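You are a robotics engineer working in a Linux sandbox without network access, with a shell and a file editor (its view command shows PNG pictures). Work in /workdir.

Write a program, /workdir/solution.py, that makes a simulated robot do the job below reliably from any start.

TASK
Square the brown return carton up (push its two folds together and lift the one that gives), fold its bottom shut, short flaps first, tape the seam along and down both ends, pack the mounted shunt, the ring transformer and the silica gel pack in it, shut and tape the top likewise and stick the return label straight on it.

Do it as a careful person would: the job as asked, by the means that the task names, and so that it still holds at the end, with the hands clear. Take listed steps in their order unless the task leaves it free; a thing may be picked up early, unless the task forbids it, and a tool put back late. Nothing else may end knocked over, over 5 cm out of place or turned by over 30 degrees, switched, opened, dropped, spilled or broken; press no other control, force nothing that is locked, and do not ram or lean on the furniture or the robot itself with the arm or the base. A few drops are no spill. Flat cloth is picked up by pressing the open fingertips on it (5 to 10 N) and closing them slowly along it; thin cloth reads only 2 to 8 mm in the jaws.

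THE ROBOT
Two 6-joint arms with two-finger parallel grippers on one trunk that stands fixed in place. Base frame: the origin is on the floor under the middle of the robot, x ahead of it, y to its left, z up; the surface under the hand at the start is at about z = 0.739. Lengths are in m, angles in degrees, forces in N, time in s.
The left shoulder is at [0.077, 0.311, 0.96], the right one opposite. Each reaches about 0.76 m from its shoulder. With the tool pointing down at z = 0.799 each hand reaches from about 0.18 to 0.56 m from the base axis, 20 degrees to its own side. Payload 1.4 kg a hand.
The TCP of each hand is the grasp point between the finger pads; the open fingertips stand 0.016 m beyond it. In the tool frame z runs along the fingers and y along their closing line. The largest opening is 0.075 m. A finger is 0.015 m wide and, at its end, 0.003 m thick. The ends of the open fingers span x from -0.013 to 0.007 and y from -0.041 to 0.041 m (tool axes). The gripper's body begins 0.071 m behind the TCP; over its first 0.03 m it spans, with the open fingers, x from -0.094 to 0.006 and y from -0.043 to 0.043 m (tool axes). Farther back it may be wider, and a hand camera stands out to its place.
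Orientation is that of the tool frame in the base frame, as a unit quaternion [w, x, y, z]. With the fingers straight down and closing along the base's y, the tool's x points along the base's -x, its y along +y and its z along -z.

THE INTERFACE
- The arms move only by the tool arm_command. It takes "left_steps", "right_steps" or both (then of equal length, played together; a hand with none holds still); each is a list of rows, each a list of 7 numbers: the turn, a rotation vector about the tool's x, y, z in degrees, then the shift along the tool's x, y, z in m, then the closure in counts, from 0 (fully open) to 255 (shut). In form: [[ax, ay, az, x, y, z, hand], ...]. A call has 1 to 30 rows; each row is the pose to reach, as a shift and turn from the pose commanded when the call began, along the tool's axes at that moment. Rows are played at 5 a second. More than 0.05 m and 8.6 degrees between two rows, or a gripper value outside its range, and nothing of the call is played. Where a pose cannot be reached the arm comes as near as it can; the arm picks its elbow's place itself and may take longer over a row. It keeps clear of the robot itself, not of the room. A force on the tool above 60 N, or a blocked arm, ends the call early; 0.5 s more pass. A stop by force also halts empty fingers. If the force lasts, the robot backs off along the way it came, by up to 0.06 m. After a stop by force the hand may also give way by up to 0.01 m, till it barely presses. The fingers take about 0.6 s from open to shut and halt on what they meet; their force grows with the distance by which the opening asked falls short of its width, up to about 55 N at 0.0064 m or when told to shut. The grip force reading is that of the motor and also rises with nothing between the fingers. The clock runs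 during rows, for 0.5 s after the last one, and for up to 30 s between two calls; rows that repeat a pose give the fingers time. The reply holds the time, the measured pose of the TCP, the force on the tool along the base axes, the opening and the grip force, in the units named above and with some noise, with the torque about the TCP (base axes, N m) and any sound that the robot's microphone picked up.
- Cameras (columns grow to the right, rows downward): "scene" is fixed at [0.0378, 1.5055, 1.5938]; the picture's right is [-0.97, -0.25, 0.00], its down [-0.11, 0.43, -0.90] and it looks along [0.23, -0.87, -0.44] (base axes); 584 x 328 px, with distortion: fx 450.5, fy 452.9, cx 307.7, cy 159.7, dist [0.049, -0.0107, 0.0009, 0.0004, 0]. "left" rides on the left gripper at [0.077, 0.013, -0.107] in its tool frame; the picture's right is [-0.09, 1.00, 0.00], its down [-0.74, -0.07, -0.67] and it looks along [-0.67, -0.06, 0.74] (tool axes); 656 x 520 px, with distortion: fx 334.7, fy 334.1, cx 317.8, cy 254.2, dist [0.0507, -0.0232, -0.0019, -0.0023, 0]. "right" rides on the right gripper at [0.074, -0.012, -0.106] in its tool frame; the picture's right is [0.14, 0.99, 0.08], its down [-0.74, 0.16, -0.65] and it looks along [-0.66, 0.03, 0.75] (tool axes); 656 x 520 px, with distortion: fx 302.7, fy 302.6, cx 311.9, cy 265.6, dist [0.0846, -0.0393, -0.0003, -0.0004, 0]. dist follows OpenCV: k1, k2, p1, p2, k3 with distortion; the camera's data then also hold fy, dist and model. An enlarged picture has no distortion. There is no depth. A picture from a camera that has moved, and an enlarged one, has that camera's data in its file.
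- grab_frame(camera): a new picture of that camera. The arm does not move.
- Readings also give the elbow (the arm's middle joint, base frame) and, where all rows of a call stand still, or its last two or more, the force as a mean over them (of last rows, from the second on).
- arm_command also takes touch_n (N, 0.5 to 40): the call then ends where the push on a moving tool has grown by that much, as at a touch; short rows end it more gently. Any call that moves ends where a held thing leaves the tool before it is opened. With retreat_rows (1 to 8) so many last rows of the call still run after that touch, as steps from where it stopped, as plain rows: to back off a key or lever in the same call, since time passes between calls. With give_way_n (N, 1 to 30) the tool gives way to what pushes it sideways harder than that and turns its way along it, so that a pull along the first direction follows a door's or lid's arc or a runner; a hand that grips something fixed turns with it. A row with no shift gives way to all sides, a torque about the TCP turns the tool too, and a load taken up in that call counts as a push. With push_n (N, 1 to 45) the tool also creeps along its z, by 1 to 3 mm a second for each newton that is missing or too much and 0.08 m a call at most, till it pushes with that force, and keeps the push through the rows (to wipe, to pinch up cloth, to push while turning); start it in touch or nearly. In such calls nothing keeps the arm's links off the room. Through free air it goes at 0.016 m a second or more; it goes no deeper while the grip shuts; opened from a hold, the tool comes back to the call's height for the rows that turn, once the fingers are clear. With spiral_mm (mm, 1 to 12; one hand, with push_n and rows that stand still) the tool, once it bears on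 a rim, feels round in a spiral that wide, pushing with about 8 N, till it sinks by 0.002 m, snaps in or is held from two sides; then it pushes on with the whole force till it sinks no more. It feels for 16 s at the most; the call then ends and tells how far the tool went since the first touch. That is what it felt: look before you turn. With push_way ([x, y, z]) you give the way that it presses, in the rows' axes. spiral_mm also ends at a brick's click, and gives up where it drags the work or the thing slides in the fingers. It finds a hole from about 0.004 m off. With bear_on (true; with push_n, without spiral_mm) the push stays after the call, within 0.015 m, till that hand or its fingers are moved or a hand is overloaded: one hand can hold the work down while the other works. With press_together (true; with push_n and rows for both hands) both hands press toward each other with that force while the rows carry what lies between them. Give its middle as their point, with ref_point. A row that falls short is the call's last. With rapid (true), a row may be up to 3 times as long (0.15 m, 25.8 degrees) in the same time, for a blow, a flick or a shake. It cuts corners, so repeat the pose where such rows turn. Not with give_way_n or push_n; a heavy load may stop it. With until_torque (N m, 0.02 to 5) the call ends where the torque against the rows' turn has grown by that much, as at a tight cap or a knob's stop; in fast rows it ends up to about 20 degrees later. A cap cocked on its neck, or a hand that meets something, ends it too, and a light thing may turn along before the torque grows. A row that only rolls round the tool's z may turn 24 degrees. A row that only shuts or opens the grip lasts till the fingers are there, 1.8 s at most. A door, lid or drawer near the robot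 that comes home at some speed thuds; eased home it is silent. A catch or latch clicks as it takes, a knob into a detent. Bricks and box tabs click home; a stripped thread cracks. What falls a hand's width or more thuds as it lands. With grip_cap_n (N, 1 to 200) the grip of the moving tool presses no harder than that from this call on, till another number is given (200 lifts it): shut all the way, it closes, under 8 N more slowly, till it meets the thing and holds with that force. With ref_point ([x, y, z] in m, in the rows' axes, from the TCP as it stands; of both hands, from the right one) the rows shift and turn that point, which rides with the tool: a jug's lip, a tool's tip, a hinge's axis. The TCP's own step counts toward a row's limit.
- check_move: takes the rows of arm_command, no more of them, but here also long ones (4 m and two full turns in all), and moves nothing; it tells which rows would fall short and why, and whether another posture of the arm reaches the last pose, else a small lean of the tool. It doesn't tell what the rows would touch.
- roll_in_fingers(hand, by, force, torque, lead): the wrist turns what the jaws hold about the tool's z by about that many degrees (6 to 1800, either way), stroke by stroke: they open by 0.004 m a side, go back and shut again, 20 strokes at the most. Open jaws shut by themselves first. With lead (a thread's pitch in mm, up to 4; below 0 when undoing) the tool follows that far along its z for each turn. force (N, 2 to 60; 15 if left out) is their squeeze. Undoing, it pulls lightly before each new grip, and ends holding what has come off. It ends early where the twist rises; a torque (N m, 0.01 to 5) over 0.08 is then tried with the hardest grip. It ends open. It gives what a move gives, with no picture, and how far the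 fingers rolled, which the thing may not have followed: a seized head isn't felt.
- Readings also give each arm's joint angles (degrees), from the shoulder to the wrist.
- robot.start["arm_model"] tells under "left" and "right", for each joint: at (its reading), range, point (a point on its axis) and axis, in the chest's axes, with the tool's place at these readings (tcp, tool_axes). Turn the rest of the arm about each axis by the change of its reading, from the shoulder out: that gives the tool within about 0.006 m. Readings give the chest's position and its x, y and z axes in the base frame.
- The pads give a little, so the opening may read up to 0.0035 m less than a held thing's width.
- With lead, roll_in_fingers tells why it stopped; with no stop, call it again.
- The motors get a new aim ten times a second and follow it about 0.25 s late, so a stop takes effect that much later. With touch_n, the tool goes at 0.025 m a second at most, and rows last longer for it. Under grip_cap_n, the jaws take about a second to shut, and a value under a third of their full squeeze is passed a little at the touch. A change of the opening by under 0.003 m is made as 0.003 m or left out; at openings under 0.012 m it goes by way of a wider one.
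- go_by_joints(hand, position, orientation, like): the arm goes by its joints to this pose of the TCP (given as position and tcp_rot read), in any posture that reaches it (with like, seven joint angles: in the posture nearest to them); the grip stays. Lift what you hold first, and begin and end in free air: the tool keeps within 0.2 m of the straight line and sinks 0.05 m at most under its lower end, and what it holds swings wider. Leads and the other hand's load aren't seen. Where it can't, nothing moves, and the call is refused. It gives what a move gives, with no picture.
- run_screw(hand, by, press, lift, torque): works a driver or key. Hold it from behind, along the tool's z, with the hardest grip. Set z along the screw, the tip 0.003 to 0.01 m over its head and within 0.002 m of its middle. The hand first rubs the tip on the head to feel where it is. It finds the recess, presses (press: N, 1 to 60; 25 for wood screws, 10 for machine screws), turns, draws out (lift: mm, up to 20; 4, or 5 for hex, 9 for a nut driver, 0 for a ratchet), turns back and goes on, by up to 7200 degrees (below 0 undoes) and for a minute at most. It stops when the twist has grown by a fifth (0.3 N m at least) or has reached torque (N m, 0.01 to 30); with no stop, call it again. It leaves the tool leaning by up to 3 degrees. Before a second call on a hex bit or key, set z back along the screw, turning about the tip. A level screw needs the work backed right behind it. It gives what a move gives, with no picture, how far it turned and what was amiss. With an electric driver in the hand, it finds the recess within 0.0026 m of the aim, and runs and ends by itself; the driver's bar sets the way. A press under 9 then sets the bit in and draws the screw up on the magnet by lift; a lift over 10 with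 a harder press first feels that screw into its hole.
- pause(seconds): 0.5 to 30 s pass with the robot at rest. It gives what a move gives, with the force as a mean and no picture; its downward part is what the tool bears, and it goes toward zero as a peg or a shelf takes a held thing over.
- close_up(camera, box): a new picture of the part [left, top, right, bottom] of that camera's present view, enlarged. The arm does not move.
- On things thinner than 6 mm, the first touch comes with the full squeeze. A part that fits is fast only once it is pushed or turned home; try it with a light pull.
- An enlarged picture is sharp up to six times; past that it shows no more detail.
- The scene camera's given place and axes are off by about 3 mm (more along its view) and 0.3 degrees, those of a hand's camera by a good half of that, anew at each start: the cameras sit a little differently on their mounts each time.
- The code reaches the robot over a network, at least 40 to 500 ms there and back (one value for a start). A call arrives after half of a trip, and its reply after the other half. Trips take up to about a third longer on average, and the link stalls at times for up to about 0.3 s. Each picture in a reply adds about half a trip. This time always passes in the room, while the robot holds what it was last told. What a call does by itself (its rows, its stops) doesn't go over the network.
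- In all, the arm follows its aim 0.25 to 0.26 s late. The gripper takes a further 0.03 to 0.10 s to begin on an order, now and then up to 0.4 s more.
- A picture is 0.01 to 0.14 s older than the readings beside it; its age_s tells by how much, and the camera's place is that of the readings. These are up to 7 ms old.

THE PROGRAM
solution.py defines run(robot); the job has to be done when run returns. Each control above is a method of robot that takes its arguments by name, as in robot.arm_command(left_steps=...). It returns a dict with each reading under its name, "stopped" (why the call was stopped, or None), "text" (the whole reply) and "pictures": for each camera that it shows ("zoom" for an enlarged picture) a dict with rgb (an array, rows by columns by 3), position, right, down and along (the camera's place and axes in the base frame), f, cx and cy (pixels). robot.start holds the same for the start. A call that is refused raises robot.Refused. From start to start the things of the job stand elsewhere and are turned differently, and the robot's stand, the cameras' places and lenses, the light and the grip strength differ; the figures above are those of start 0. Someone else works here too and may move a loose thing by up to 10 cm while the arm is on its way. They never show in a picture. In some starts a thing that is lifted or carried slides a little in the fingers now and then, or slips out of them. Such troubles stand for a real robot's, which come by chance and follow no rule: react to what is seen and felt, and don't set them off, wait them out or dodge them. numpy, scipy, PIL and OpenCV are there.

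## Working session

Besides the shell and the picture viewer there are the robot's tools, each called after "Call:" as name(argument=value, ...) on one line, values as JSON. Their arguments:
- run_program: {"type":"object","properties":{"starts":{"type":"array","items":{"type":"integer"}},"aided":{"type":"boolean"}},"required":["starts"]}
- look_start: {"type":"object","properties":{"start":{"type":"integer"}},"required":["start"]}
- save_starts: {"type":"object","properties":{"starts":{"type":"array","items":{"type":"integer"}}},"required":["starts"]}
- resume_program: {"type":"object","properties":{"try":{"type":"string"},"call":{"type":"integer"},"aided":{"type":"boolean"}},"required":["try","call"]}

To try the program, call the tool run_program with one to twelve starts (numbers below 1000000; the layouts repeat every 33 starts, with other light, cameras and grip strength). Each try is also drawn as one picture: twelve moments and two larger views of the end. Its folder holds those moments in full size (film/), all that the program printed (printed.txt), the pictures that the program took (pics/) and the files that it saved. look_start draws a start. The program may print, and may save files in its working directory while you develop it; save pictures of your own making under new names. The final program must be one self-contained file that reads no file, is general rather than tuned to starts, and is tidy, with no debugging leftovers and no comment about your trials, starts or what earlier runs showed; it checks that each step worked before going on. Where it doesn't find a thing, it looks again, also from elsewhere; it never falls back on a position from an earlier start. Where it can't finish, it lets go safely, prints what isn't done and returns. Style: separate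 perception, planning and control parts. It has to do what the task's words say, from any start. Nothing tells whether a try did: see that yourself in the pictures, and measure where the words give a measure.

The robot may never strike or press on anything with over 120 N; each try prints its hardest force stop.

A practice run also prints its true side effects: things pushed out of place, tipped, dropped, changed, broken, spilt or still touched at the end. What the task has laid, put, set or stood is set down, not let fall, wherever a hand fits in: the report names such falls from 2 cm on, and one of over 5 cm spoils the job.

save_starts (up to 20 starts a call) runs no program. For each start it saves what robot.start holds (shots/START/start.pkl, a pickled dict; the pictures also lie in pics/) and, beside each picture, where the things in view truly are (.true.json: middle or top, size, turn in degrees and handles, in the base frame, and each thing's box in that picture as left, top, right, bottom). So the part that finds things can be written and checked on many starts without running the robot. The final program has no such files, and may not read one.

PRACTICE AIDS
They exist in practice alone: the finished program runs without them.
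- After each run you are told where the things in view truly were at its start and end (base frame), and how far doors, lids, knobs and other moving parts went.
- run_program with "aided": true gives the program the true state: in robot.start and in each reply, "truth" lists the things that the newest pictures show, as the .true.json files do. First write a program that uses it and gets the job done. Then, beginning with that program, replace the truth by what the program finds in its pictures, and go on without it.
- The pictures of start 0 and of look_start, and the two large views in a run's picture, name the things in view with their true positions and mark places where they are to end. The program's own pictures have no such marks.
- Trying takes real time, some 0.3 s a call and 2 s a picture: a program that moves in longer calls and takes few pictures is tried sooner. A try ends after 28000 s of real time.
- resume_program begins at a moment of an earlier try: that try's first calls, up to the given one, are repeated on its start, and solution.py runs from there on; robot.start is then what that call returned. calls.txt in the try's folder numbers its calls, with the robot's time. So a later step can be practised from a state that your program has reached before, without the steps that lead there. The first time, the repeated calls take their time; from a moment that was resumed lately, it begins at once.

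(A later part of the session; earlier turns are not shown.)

View /workdir/dev/m.png

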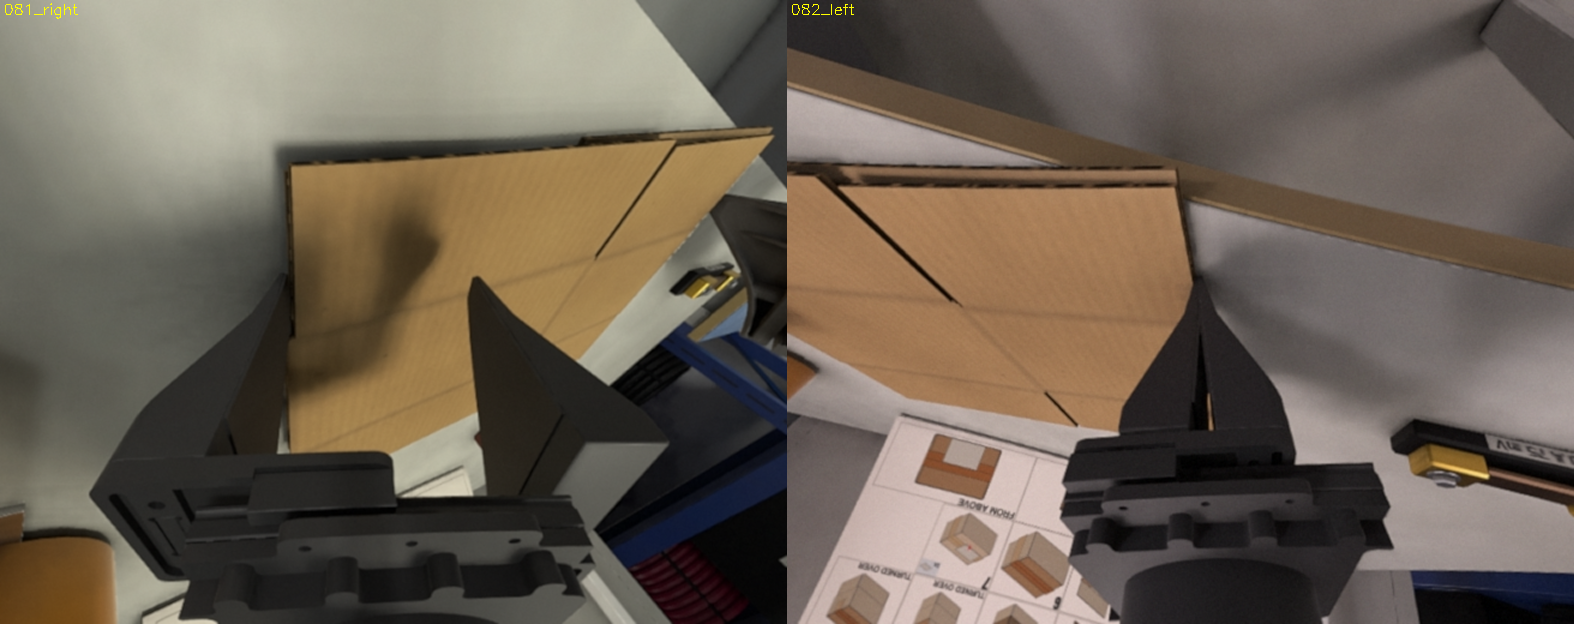

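```bash
cd /workdir; ls; ls src dev runs | head -120; wc -l src/*
```

```text
__pycache__
dev
pics
runs
shots
solution.py
src
start0
dev:
an1.py
an2.py
build.sh
cal.pkl
cal.py
cal2.py
cal3.py
d.py
dv.py
e1.py
e2.py
hooks.py
kin0.py
lib0.py
m.png
mont.py
montage.py
show.sh
t.py
vis.py

runs:
002_start1
004_start10
005_start4
006_start1
006_start7
007_start16
008_start17
009_start4
010_start9
011_start9
012_start9
013_start9
014_start9
015_start9
016_start4
016_start7
016_start9
017_start4
017_start7
018_start4
018_start7
019_start9
020_start9

src:
a_geometry.py
b_models.py
c_vision.py
e_planning.py
f_control.py
g_job.py
  159 src/a_geometry.py
  156 src/b_models.py
  253 src/c_vision.py
   64 src/e_planning.py
  241 src/f_control.py
   70 src/g_job.py
  943 total
```

```bash
cd /workdir; cat src/a_geometry.py src/b_models.py
```

```text
import itertools
import re

import cv2
import numpy as np
from scipy.optimize import least_squares
from scipy.spatial.transform import Rotation

# ======================================================================== geometry

X, Y, Z = np.eye(3)
HANDS = ('left', 'right')
OTHER = {'left': 'right', 'right': 'left'}
SIDE = {'left': 1, 'right': -1}


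class Failure(Exception):
    """A step that did not work."""


def norm(v):
    return np.linalg.norm(v, axis=-1)


def unit(v):
    v = np.asarray(v, float)
    return v / (norm(v)[..., None] + 1e-12)


def cosd(a):
    return np.cos(np.radians(a))


def sind(a):
    return np.sin(np.radians(a))


def wrap(a, period=360.0):
    return (a + period / 2) % period - period / 2


def heading(v):
    return np.degrees(np.arctan2(v[1], v[0]))


def rot(axis, degrees):
    """Rotation matrices about one axis, for one angle or an array of them."""
    x, y, z = unit(axis)
    k = np.array([[0, -z, y], [z, 0, -x], [-y, x, 0]])
    a = np.radians(degrees)[..., None, None]
    return np.eye(3) + np.sin(a) * k + (1 - np.cos(a)) * (k @ k)


def turn_matrix(degrees):
    return Rotation.from_rotvec(np.radians(degrees)).as_matrix()


def turn_vector(R):
    return np.degrees(Rotation.from_matrix(R).as_rotvec())


def frame(z, x=None, y=None):
    """Axes with the given z and with x (or y) as near as possible to the given one."""
    z = unit(z)
    if x is None:
        x = np.cross(y, z)
    x = unit(x - z * (z @ x))
    return np.column_stack([x, np.cross(z, x), z])


def corners(low, high):
    return np.array(list(itertools.product(*zip(low, high))), float)


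class Pose:
    """A place and three axes."""

    def __init__(self, p, R=np.eye(3)):
        self.p, self.R = np.array(p, float), np.array(R, float)

    def __call__(self, points):
        return self.p + np.asarray(points, float) @ self.R.T

    def __mul__(self, other):
        return Pose(self(other.p), self.R @ other.R)

    def __add__(self, shift):
        return Pose(self.p + shift, self.R)

    def __sub__(self, shift):
        return Pose(self.p - shift, self.R)

    def local(self, points):
        return (np.asarray(points, float) - self.p) @ self.R

    def inverse(self):
        return Pose(-self.p @ self.R, self.R.T)

    def turned(self, R, about):
        return Pose(about + R @ (self.p - about), R @ self.R)

    def towards(self, other, share):
        return Pose(self.p + share * (other.p - self.p), self.R @ turn_matrix(share * turn_vector(self.R.T @ other.R)))

    def angle_to(self, other):
        return norm(turn_vector(self.R.T @ other.R))


class Boxes:
    """Oriented boxes: centres, axes and half sizes."""

    def __init__(self, centres=(), axes=(), halves=()):
        self.C, self.H = np.reshape(centres, (-1, 3)), np.reshape(halves, (-1, 3))
        self.R = np.reshape(axes, (-1, 3, 3))

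    @staticmethod
    def between(low, high):
        return Boxes(np.add(low, high) / 2, np.eye(3), np.subtract(high, low) / 2)

    def __add__(self, other):
        return Boxes(*(np.concatenate(pair) for pair in ((self.C, other.C), (self.R, other.R), (self.H, other.H))))

    def __getitem__(self, index):
        return Boxes(self.C[index], self.R[index], self.H[index])

    def __len__(self):
        return len(self.C)

    def at(self, pose):
        return Boxes(pose(self.C), pose.R @ self.R, self.H)

    def points(self, index, local):
        """Places given by box number and by coordinates from -1 to 1."""
        return self.C[index] + np.einsum('nij,nj->ni', self.R[index], local * self.H[index])

    def corners(self):
        return self.C[:, None] + (corners(-np.ones(3), np.ones(3)) * self.H[:, None]) @ self.R.transpose(0, 2, 1)

    def distance(self, points):
        """Signed distance of points from the nearest box."""
        best = np.full(points.shape[:-1], np.inf)
        for c, R, h in zip(self.C, self.R, self.H):
            d = np.abs((points - c) @ R) - h
            best = np.minimum(best, norm(np.maximum(d, 0)) + np.minimum(d.max(-1), 0))
        return best

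    def cast(self, origin, rays):
        """First hit of each ray: its length, the box, the axis of the face and the face's normal."""
        o = np.einsum('bi,bij->bj', origin - self.C, self.R)
        d = np.einsum('ni,bij->nbj', rays, self.R)
        d = np.where(np.abs(d) < 1e-9, 1e-9, d)
        enter, leave = (-np.sign(d) * self.H - o) / d, (np.sign(d) * self.H - o) / d
        t = enter.max(2)
        t = np.where((t < leave.min(2)) & (t > 0), t, np.inf)
        box, n = t.argmin(1), np.arange(len(rays))
        axis = enter[n, box].argmax(1)
        return t[n, box], box, axis, self.R[box, :, axis] * -np.sign(d[n, box, axis])[:, None]


# ======================================================================== models of the arms and of the carton

JOINT_LOW = np.array([-148, -88, 16, -88, 2, -118.0])
JOINT_HIGH = np.array([173, 118, 175, 88, 178, 118.0])
JOINT_STIFFNESS = np.array([80, 80, 80, 10, 10, 10.0])
UPPER_ARM, FOREARM, WRIST_LINK = 0.264, np.array([0.245, 0, 0.06]), 0.074
WRIST_TO_TCP = np.array([0.044, 0, 0.1663])
FULL_OPENING = 0.075
TIP = np.array([-0.0015, 0, 0.016])


def arm_base(hand):
    return np.array([0.06, 0.3 * SIDE[hand], 0.96])


def forward(hand, q):
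    """TCP, tool axes, and a point and an axis of each joint, for joint angles (..., 6)."""
    s, q = SIDE[hand], np.asarray(q, float)
    R1 = rot(Z, -s * q[..., 0])
    shoulder = arm_base(hand) + 0.02 * R1[..., 0]
    R2 = R1 @ rot(Y, q[..., 1])
    elbow = shoulder + UPPER_ARM * R2[..., 2]
    R3 = R2 @ rot(Y, q[..., 2] - 90)
    wrist = elbow + R3 @ FOREARM
    R4 = R3 @ rot(Y, q[..., 3])
    centre = wrist + WRIST_LINK * R4[..., 0]
    R = R4 @ rot(Z, s * (q[..., 4] - 90)) @ rot(X, -s * q[..., 5]) @ rot(Y, 90.0)
    points = np.stack([shoulder - 0.02 * R1[..., 0], shoulder, elbow, wrist, centre, centre], -2)
    axes = np.stack([-s * R1[..., 2], R1[..., 1], R1[..., 1], R1[..., 1], s * R4[..., 2], -s * R[..., 2]], -2)
    return centre + R @ WRIST_TO_TCP, R, points, axes


def inverse(hand, p, R):
    """Joint angles for tool poses; a pose out of reach gets an elbow angle below its range."""
    s, z = SIDE[hand], R[..., 2]
    w = p - R @ WRIST_TO_TCP - arm_base(hand)
    a = np.arctan2(w[..., 1], w[..., 0])
    out = np.stack([np.cos(a), np.sin(a), 0 * a], -1)
    across = np.cross(Z, out)
    yaw = np.arcsin(np.clip((z * across).sum(-1), -1, 1))
    pitch = wrap(np.arctan2(-z[..., 2], (z * out).sum(-1)) - 1, 2 * np.pi) + 1
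    link = np.cos(pitch)[..., None] * out - np.sin(pitch)[..., None] * Z
    w = w - WRIST_LINK * link
    r, h = (w * out).sum(-1) - 0.02, w[..., 2]
    l1, l2, d = UPPER_ARM, norm(FOREARM), np.hypot(r, h)
    shoulder = np.degrees(np.arctan2(r, h) - np.arccos(np.clip((l1 * l1 + d * d - l2 * l2) / (2 * l1 * d), -1, 1)))
    elbow = 180 - np.degrees(np.arccos(np.clip((l1 * l1 + l2 * l2 - d * d) / (2 * l1 * l2), -1, 1))
                             - np.arctan2(FOREARM[2], FOREARM[0]))
    level = np.cross(across, link)
    roll = np.arctan2((np.cross(level, R[..., 0]) * z).sum(-1), (level * R[..., 0]).sum(-1))
    return np.stack([-s * np.degrees(a), shoulder, elbow - 500 * np.maximum(0, d - l1 - l2),
                     np.degrees(pitch) - shoulder - elbow + 90, 90 + s * np.degrees(yaw), -s * np.degrees(roll)], -1)


def joint_margin(q):
    """Degrees left to the nearest end of a joint's useful range."""
    return np.minimum(q - JOINT_LOW - [0, 0, 12, 0, 6, 0], JOINT_HIGH - [0, 0, 0, 0, 6, 0] - q).min(-1)


class ArmModel:
    """Where the tool and its camera truly are for given readings.

    The parameters are joint zeros (6), shift (3) and tilt (2) of the arm's base, the wrist's sag (1),
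    and shift (3) and turn (3) of the camera on its bracket."""

    SPREAD = np.array([1, 1, 1, 2, 2.5, 3, .007, .005, .005, .25, .25, .35, .002, .002, .003, .2, .2, .2])
    MEAN = 0.4 * np.eye(18)[11]

    def __init__(self, hand, mount):
        self.hand, self.mount, self.x = hand, mount, self.MEAN.copy()

    def _errors(self, q):
        pitch = q[..., 1] + q[..., 2] + q[..., 3] - 90
        return self.x[:6] + (self.x[11] * cosd(pitch) * (0.76 + 0.48 * sind(q[..., 4])))[..., None] * np.eye(6)[3]

    def _base(self):
        base = arm_base(self.hand)
        return Pose(np.zeros(3)).turned(turn_matrix([*self.x[9:11], 0]), base) + self.x[6:9]

    def chain(self, q):
        base = self._base()
        p, R, points, axes = forward(self.hand, q + self._errors(q))
        return base(p), base.R @ R, base(points), axes @ base.R.T

    def tool(self, q):
        return Pose(*self.chain(q)[:2])

    def camera_mount(self):
        return self.mount * Pose(self.x[12:15], turn_matrix(self.x[15:18]))

    def joints(self, poses):
        """Readings at which the tool truly has these poses."""
        base = self._base()
        q = inverse(self.hand, base.local([t.p for t in poses]), base.R.T @ np.array([t.R for t in poses]))
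        return q - self._errors(q)


FINGER_HULL = np.array([[.006, 0, .016], [-.009, 0, .016], [.006, .003, .016], [-.009, .003, .016], [.006, .012, -.02],
                        [-.04, .012, -.02], [-.055, 0, -.035], [.006, .026, -.052], [-.098, .026, -.054],
                        [-.098, 0, -.054], [.006, 0, -.07], [.006, .026, -.07], [-.098, 0, -.07], [-.098, .026, -.07]])
FINGER_BALLS = np.array([[.002, .0015, .013, .003], [-.005, .0015, .013, .003], [.001, .003, .002, .005],
                         [-.015, .003, .002, .005], [-.001, .005, -.014, .007], [-.018, .005, -.014, .007],
                         [-.031, .004, -.016, .006], [-.004, .009, -.035, .011], [-.025, .009, -.035, .011],
                         [-.046, .007, -.037, .009], [-.007, .013, -.058, .014], [-.033, .013, -.058, .014],
                         [-.058, .013, -.058, .014], [-.084, .011, -.062, .013]])
BODY_BALLS = np.array([[x, y, -.079, .014] for x in (-.007, -.032, -.057, -.082) for y in (-.032, 0, .032)]
                      + [[-.044, 0, -z, .033] for z in (.11, .14, .17)]
                      + [[0, 0, -.135, .011], [.025, 0, -.13, .011], [.05, 0, -.125, .013], [.085, 0, -.12, .026]])


def gripper_hulls(opening):
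    """Convex parts of the gripper in the tool frame."""
    fingers = [(FINGER_HULL + Y * opening / 2) * [1, s, 1] for s in (-1, 1)]
    return fingers + [corners([-.098, -.05, -.09], [.008, .05, -.062]), corners([-.08, -.04, -.19], [-.01, .04, -.085])]


def gripper_balls(opening):
    """Balls (x, y, z, radius) that fill the gripper, in the tool frame."""
    fingers = [(FINGER_BALLS + [0, opening / 2, 0, 0]) * [1, s, 1, 1] for s in (-1, 1)]
    return np.vstack(fingers + [BODY_BALLS])


def arm_balls(model, q, tool_balls):
    """Centres and radii of balls that fill the tool and the arm, for joint angles (n, 6)."""
    p, R, points, axes = model.chain(q)
    shoulder, elbow, wrist, centre = (points[:, k] for k in (1, 2, 3, 4))
    up = SIDE[model.hand] * axes[:, 4]
    links = [centre + 0.048 * up, centre, wrist, (wrist + centre) / 2 + 0.03 * up, elbow, (shoulder + elbow) / 2]
    links += [elbow + share * (wrist - elbow) for share in (0.25, 0.5, 0.75)]
    radii = [.04, .037, .042, .035, .05, .045, .05, .045, .042]
    centres = np.concatenate([p[:, None] + tool_balls[:, :3] @ R.transpose(0, 2, 1), np.stack(links, 1)], 1)
    return centres, np.concatenate([tool_balls[:, 3], radii])


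LENGTH, WIDTH, FLAP, CARD = 0.22, 0.15, 0.076, 0.004
HALF_HEIGHT = (0.0556, 0.0517)
FLAP_INSET = (0.002, 0.004)


def carton_panels(opening, flaps=np.zeros(8)):
    """The carton's panels about the middle of its front wall, with y toward the top.

    Walls 0-3 (front, right, back, left), their bottom flaps 4-7 and their top flaps 8-11."""
    parts, hinge = [None] * 12, np.array([-LENGTH / 2, 0, CARD / 2])
    for k, (angle, length) in enumerate(((0, LENGTH), (opening, WIDTH), (180, LENGTH), (180 + opening, WIDTH))):
        R, half = rot(Y, -float(angle)), HALF_HEIGHT[k % 2]
        centre = hinge + R @ [length / 2, 0, -CARD / 2]
        hinge = hinge + length * R[:, 0]
        parts[k] = centre, R, [length / 2, half, CARD / 2]
        for end, s in enumerate((-1, 1)):
            F = R @ rot(X, s * float(flaps[4 * end + k]))
            parts[4 + 4 * end + k] = (centre + s * half * Y + s * FLAP / 2 * F[:, 1], F,
                                      [length / 2 - FLAP_INSET[k % 2], FLAP / 2, CARD / 2])
    return Boxes(*zip(*parts))
```

```bash
cd /workdir; cat src/c_vision.py src/e_planning.py
```

```text
# ======================================================================== perception: pictures and edge fitting


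class View:
    """A picture with its camera. `free` marks the pixels that the robot does not hide."""

    def __init__(self, camera, picture, pose, joints=None):
        self.camera, self.rgb, self.pose, self.joints = camera, picture['rgb'], pose, joints
        self.f = np.array([picture['f'], picture.get('fy', picture['f'])])
        self.c = np.array([picture['cx'], picture['cy']])
        self.dist = np.array(picture.get('dist', np.zeros(5)), float)
        self.free = np.ones(self.rgb.shape[:2], np.uint8)
        log = np.log(cv2.GaussianBlur(self.rgb.astype(np.float32), (0, 0), 0.8) + 6)
        self.colour = np.dstack([log[..., :2].mean(2), log[..., 0] - log[..., 1], log[..., 1] - log[..., 2]])
        self.grey = self.tint = self.card = None

    def _pixels(self, d):
        z = np.maximum(d[..., 2], 1e-3)
        x, y = np.clip(d[..., 0] / z, -3, 3), np.clip(d[..., 1] / z, -3, 3)
        k1, k2, p1, p2, k3 = self.dist
        r2 = np.minimum(x * x + y * y, 2.2)
        k = 1 + r2 * (k1 + r2 * (k2 + r2 * k3))
        return self.c + self.f * np.stack([x * k + 2 * p1 * x * y + p2 * (r2 + 2 * x * x),
                                           y * k + p1 * (r2 + 2 * y * y) + 2 * p2 * x * y], -1)

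    def project(self, points):
        return self._pixels(self.pose.local(points))

    def depth(self, points):
        return self.pose.local(points)[..., 2]

    def rays(self, pixels):
        pixels = np.asarray(pixels, float)
        d = np.concatenate([(pixels - self.c) / self.f, np.ones(pixels.shape[:-1] + (1,))], -1)
        for _ in range(4):
            d[..., :2] += (pixels - self._pixels(d)) / self.f
        return d @ self.pose.R.T

    def on_plane(self, pixels, height):
        d = self.rays(pixels)
        return self.pose.p + d * ((height - self.pose.p[2]) / np.minimum(d[..., 2], -1e-3))[..., None]

    def hide(self, points, grow=4):
        """Mark the convex hull of these points as hidden."""
        points = points[self.depth(points) > 0.01]
        if len(points) > 2:
            hull = cv2.convexHull(self.project(points).astype(np.int32))
            cv2.fillConvexPoly(self.free, hull, 0)
            cv2.polylines(self.free, [hull], True, 0, 2 * grow)

    def hide_balls(self, centres, radii):
        for pixel, depth, radius in zip(self.project(centres), self.depth(centres), radii):
            if depth > radius:
                cv2.circle(self.free, tuple(int(c) for c in pixel), int(self.f[0] * (radius + 0.008) / depth), 0, -1)

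    @staticmethod
    def sample(image, pixels):
        shape = pixels.shape[:-1]
        grid = pixels.reshape(-1, shape[-1], 2).astype(np.float32)
        values = cv2.remap(image, grid[..., 0], grid[..., 1], cv2.INTER_LINEAR, borderMode=cv2.BORDER_CONSTANT)
        return values.reshape(shape + image.shape[2:])

    def sees(self, points):
        return (self.depth(points) > 0.03) & (self.sample(self.free, self.project(points)) > 0)

    def balance(self, grey=None, tint=None):
        """Find the hue of the table and of the card, unless they are given, and how like card each pixel is."""
        colours = self.colour[self.free > 0][::7]
        hues = colours[colours[:, 0] > np.percentile(colours[:, 0], 35), 1:]
        if grey is None:
            counts, a, b = np.histogram2d(*hues.T, bins=40, range=[[-.3, .3]] * 2)
            i, j = np.unravel_index(cv2.GaussianBlur(counts, (0, 0), 1.5).argmax(), counts.shape)
            grey = np.array([a[i], b[j]]) + 0.0075
        if tint is None:
            brown = hues[np.all((hues - grey > [.1, .15]) & (hues - grey < [.3, .45]), 1)] - grey
            tint = np.median(brown, 0) if len(brown) > 100 else np.array([.19, .29])
        self.grey, self.tint = grey, tint
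        hue = self.colour[..., 1:] - grey
        along, off = hue @ tint / (tint @ tint), np.abs(hue @ [tint[1], -tint[0]]) / norm(tint)
        self.card = (ramp(along, .4, .7) * ramp(along, 1.9, 1.6) * ramp(off, .16, .1)).astype(np.float32)


def ramp(value, zero, one):
    return np.clip((value - zero) / (one - zero), 0, 1)


AGAINST_ROOM, AGAINST_CUT, AGAINST_CARD = range(3)


def visible_rims(view, panels, spacing=7):
    """Visible points on the rims of the panels' broad faces.

    Gives each point's panel, its place on that, its pixel, the outward normal and what lies beyond it."""
    index, local, along, inward = [], [], [], []
    for b, (c, R, h) in enumerate(zip(panels.C, panels.R, panels.H)):
        to_camera = view.pose.p - c
        for axis, s in itertools.product((0, 1), (-1, 1)):
            n = int(np.clip(2 * h[axis] * view.f[0] / norm(to_camera) / spacing, 3, 30))
            place = np.zeros((n, 3))
            place[:, axis] = (np.arange(n) + 0.5) / n * 1.9 - 0.95
            place[:, 1 - axis], place[:, 2] = s, np.sign(to_camera @ R[:, 2])
            index += [b] * n
            local.append(place)
            along += [R[:, axis]] * n
            inward += [-s * R[:, 1 - axis]] * n
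    index, local = np.array(index), np.vstack(local)
    points = panels.points(index, local)
    pixels = view.project(points)
    normal = unit(view.project(points + 1e-3 * np.array(along)) - pixels) @ [[0, 1], [-1, 0]]
    normal *= -np.sign(((view.project(points + 1e-3 * np.array(inward)) - pixels) * normal).sum(1))[:, None]
    keep = view.sees(points)
    index, local, pixels, normal, points = (a[keep] for a in (index, local, pixels, normal, points))
    if not keep.any():
        return index, local, pixels, normal, index
    t_in, panel, axis_in, face_in = panels.cast(view.pose.p, view.rays(pixels - 2 * normal))
    t_out, _, axis_out, face_out = panels.cast(view.pose.p, view.rays(pixels + 1.2 * normal))
    flush = (axis_out == 2) & ((face_in * face_out).sum(1) > 0.94) & (np.abs(t_out - view.depth(points)) < 0.008)
    keep = np.isfinite(t_in) & (panel == index) & (axis_in == 2) & ~flush
    beyond = np.where(np.isinf(t_out), AGAINST_ROOM, np.where(axis_out != 2, AGAINST_CUT, AGAINST_CARD))
    return tuple(a[keep] for a in (index, local, pixels, normal, beyond))


def rim_scores(view, pixels, normal, beyond, reach):
    """How much the picture looks like the expected rim, for each point and each offset along its normal."""
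    steps = np.arange(-reach - 3, reach + 4.0)
    sideways = np.array([-2, 0, 2.0])[:, None, None] * (normal @ [[0, 1], [-1, 0]])[:, None, None]
    grid = pixels[:, None, None] + steps[:, None] * normal[:, None, None] + sideways
    colour, card = view.sample(view.colour, grid).mean(1), view.sample(view.card, grid).mean(1)
    free = view.sample(view.free, grid).min(1) > 0
    change = colour[:, 4:-2] - colour[:, 2:-4]
    light, hue = change[..., 0], np.maximum(-change[..., 1] - change[..., 2], 0)
    strength = np.choose(beyond[:, None], [np.hypot(1.5 * hue, 0.5 * light) * (1 - 0.8 * card[:, 6:]),
                                           np.maximum(-light, 0) + 0.7 * hue, 1.5 * np.abs(light)])
    score = np.minimum(card[:, 1:-5], card[:, :-6]) * strength / (strength + 0.12)
    return np.where(free[:, :-6] & free[:, 6:], score, 0.15)


def best_offsets(slopes, scores, start, rng):
    """The step, in spreads, that brings the most points onto their rims: a narrowing random search."""
    size, reach = slopes.shape[1], scores.shape[1] // 2
    steps, rows = np.arange(-reach, reach + 1.0), np.arange(len(slopes))
    cov = np.linalg.inv(np.eye(size) + slopes.T @ slopes / len(slopes) / (0.5 * reach) ** 2)
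    best = mean = np.zeros(size)
    for k in range(14):
        blur = np.exp(-0.5 * ((steps[:, None] - steps) / max(0.8, 0.22 * reach * 0.78 ** k)) ** 2)
        smooth = np.pad(scores ** 2 @ (blur / blur.sum(0) ** 0.7), ((0, 0), (1, 1)))
        tries = np.vstack([best, mean, rng.multivariate_normal(mean, cov, 400, method='cholesky')])
        offsets = np.clip(np.rint(tries @ slopes.T + reach + 1), 0, 2 * reach + 2).astype(int)
        top = tries[np.argsort(0.5 * ((tries + start) ** 2).sum(1) - smooth[rows, offsets].sum(1))[:40]]
        best, mean, cov = top[0], top[:20].mean(0), 0.6 * np.cov(top.T).reshape(size, size) + 0.35 * cov
    return best


class Fit:
    """Parameters that bring a model's rims onto the edges in some pictures.

    model(x) gives the panels for each view. `share` is the part of the `count` rim points that found an edge."""

    def __init__(self, views, model, spread, reaches=(30, 10, 4), seed=0):
        spread, rng = np.asarray(spread, float), np.random.default_rng(seed)
        size = len(spread)
        self.x, self.cov, self.share, self.count = np.zeros(size), np.diag(spread ** 2), 0.0, 0
        for stage, reach in enumerate(reaches + (3,)):
            panels, nudged = model(self.x), [model(self.x + 0.01 * spread * e) for e in np.eye(size)]
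            slopes, scores = [], []
            for k, view in enumerate(views):
                index, local, pixels, normal, beyond = visible_rims(view, panels[k])
                if len(index):
                    moved = np.array([view.project(m[k].points(index, local)) for m in nudged])
                    slopes.append(100 * ((moved - pixels) * normal).sum(2).T)
                    scores.append(rim_scores(view, pixels, normal, beyond, reach))
            if not slopes:
                self.share, self.count = 0.0, 0
                return
            slopes, scores, start = np.vstack(slopes), np.vstack(scores), self.x / spread
            step = best_offsets(slopes, scores, start, rng) if stage < len(reaches) else np.zeros(size)
            steps = np.arange(-reach, reach + 1.0)
            for _ in range(5):
                near = scores ** 3 * np.exp(-0.5 * ((steps - (slopes @ step)[:, None]) / 1.5) ** 2)
                total = near.sum(1)
                target, weight = near @ steps / (total + 1e-9), 0.5 * total / (total + 0.1)
                information = slopes.T @ (slopes * weight[:, None]) + np.eye(size)
                step = np.linalg.solve(information, slopes.T @ (weight * target) - start)
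            self.x = self.x + step * spread
            self.cov = np.linalg.inv(information) * np.outer(spread, spread)
            self.share, self.count = float((weight > 0.25).mean()), len(slopes)


def nudge(x, about):
    """The motion by x[:3] with a turn of x[3:6] degrees about a point."""
    return Pose(np.zeros(3)).turned(turn_matrix(x[3:6]), about) + x[:3]


class Calibration:
    """The errors of both arms and of the scene camera, found from pictures of the flat carton."""

    SCENE_SPREAD = np.array([.003, .003, .006, .3, .3, .3])
    JITTER = np.diag(np.array([.001] * 3 + [.17] * 3) ** 2)

    def __init__(self, start):
        self.arms = {h: ArmModel(h, read_pose(start, h).inverse() * camera_pose(start['pictures'][h])) for h in HANDS}
        self.scene_given, self.scene_error = camera_pose(start['pictures']['scene']), np.zeros(6)
        self.sightings = []

    def camera(self, name, joints=None):
        if name == 'scene':
            return self.scene_given * Pose(self.scene_error[:3], turn_matrix(self.scene_error[3:]))
        return self.arms[name].tool(joints) * self.arms[name].camera_mount()

    def sight(self, view, carton, spread, reaches):
        """Measure where the camera is against the flat carton. Tells whether that worked."""
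        flat = carton_panels(2).at(carton)
        fits = [Fit([view], lambda x: [flat.at(nudge(x, view.pose.p))], spread, reaches, seed) for seed in range(2)]
        fit = max(fits, key=lambda f: f.share * f.count)
        if fit.share < 0.7 or fit.count < 40:
            return False
        seen = nudge(fit.x, view.pose.p) * carton
        weight = np.linalg.cholesky(np.linalg.inv(2 * fit.cov + self.JITTER)).T @ np.kron(np.eye(2), seen.R)
        self.sightings.append((view.camera, view.joints, seen.inverse() * view.pose, weight))
        return True

    def solve(self, carton):
        """Fit all errors and the carton's place. Gives that place and the misfit of each sighting."""
        spread = np.concatenate([ArmModel.SPREAD, ArmModel.SPREAD, self.SCENE_SPREAD, [.1, .1, .02, 20]])
        mean = np.concatenate([ArmModel.MEAN, ArmModel.MEAN, np.zeros(10)])

        def unpack(z):
            x = mean + z * spread
            self.arms['left'].x, self.arms['right'].x, self.scene_error = x[:18], x[18:36], x[36:42]
            return Pose(carton.p + x[42:45], rot(Z, x[45]) @ carton.R)

        def misfits(z):
            to_carton, rows = unpack(z).inverse(), []
            for name, joints, seen, weight in self.sightings:
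                expected = to_carton * self.camera(name, joints)
                rows.append(weight @ np.concatenate([expected.p - seen.p, turn_vector(expected.R @ seen.R.T)]))
            return np.array(rows)

        z = least_squares(lambda z: np.concatenate([misfits(z).ravel(), z]), np.zeros(len(spread)), max_nfev=4).x
        misfit = norm(misfits(z))
        return unpack(z), misfit


def read_pose(reply, hand):
    w, x, y, z = reply[hand + '_tcp_rot']
    return Pose(reply[hand + '_position'], Rotation.from_quat([x, y, z, w]).as_matrix())


def camera_pose(picture):
    axes = np.column_stack([picture['right'], picture['down'], picture['along']])
    return Pose(picture['position'], Rotation.from_matrix(axes).as_matrix())


# ======================================================================== planning: clearance and ways

ROBOT_BODY = Boxes.between([-.1, -.5, .825], [.155, .5, .895]) + Boxes.between([-.2, -.07, 0], [.03, .07, 1.8])


class Space:
    """What one arm, with what it holds, has to keep clear of."""

    def __init__(self, model, tool_balls, obstacles, other_balls):
        self.model, self.tool_balls = model, tool_balls
        self.obstacles, self.other_balls = obstacles + ROBOT_BODY, other_balls

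    def clearance(self, q):
        centres, radii = arm_balls(self.model, np.atleast_2d(q), self.tool_balls)
        gap = (self.obstacles.distance(centres) - radii).min(1)
        if self.other_balls is not None:
            others, other_radii = self.other_balls
            square = (centres ** 2).sum(2)[..., None] + (others ** 2).sum(1) - 2 * centres @ others.T
            gap = np.minimum(gap, (np.sqrt(np.maximum(square, 0)) - radii[:, None] - other_radii).min((1, 2)) - 0.01)
        return gap

    def find_way(self, start, goal, margin=0.025):
        """Joint angles along a free way: straight if that is free, else by two growing trees."""
        ends = np.array([start, goal])
        end_gaps = np.minimum(self.clearance(ends) - 0.003, margin)

        def free(a, b):
            q = np.linspace(a, b, int(np.abs(b - a).max() / 2.5) + 2)
            from_ends = np.abs(q[:, None] - ends).max(2)
            return np.all(self.clearance(q) >= np.minimum((end_gaps + 0.0012 * np.maximum(from_ends - 2, 0)).min(1), margin))

        if free(start, goal):
            return [start, goal]
        rng = np.random.default_rng(0)
        low = np.maximum(ends.min(0) - [30, 50, 50, 50, 40, 40], JOINT_LOW + [3, 3, 15, 3, 12, 3])
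        high = np.minimum(ends.max(0) + [30, 20, 30, 50, 40, 40], JOINT_HIGH - [3, 3, 20, 3, 12, 3])
        trees = [[[start]], [[goal]]]
        for k in range(1500):
            grown, other = trees[k % 2], trees[1 - k % 2]
            target = rng.uniform(low, high)
            branch = min(grown, key=lambda b: norm(b[-1] - target))
            node = branch[-1] + (target - branch[-1]) * min(1, rng.uniform(10, 60) / norm(target - branch[-1]))
            if not free(branch[-1], node):
                continue
            grown.append(branch + [node])
            meeting = min(other, key=lambda b: norm(b[-1] - node))
            if free(node, meeting[-1]):
                way = grown[-1] + meeting[::-1]
                return shorten(way if k % 2 == 0 else way[::-1], free, rng)
        raise Failure('no free way for the %s arm' % self.model.hand)


def shorten(way, free, rng):
    for _ in range(30):
        if len(way) < 3:
            break
        i, j = sorted(rng.choice(len(way) - 1, 2, replace=False))
        a, b = (way[k] + rng.choice([rng.uniform(), end]) * (way[k + 1] - way[k]) for k, end in ((i, 0), (j, 1)))
        if free(a, b):
            way = way[:i + 1] + [a, b] + way[j + 1:]
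            way = [q for k, q in enumerate(way) if k == 0 or norm(q - way[k - 1]) > 1e-6]
    return way
```

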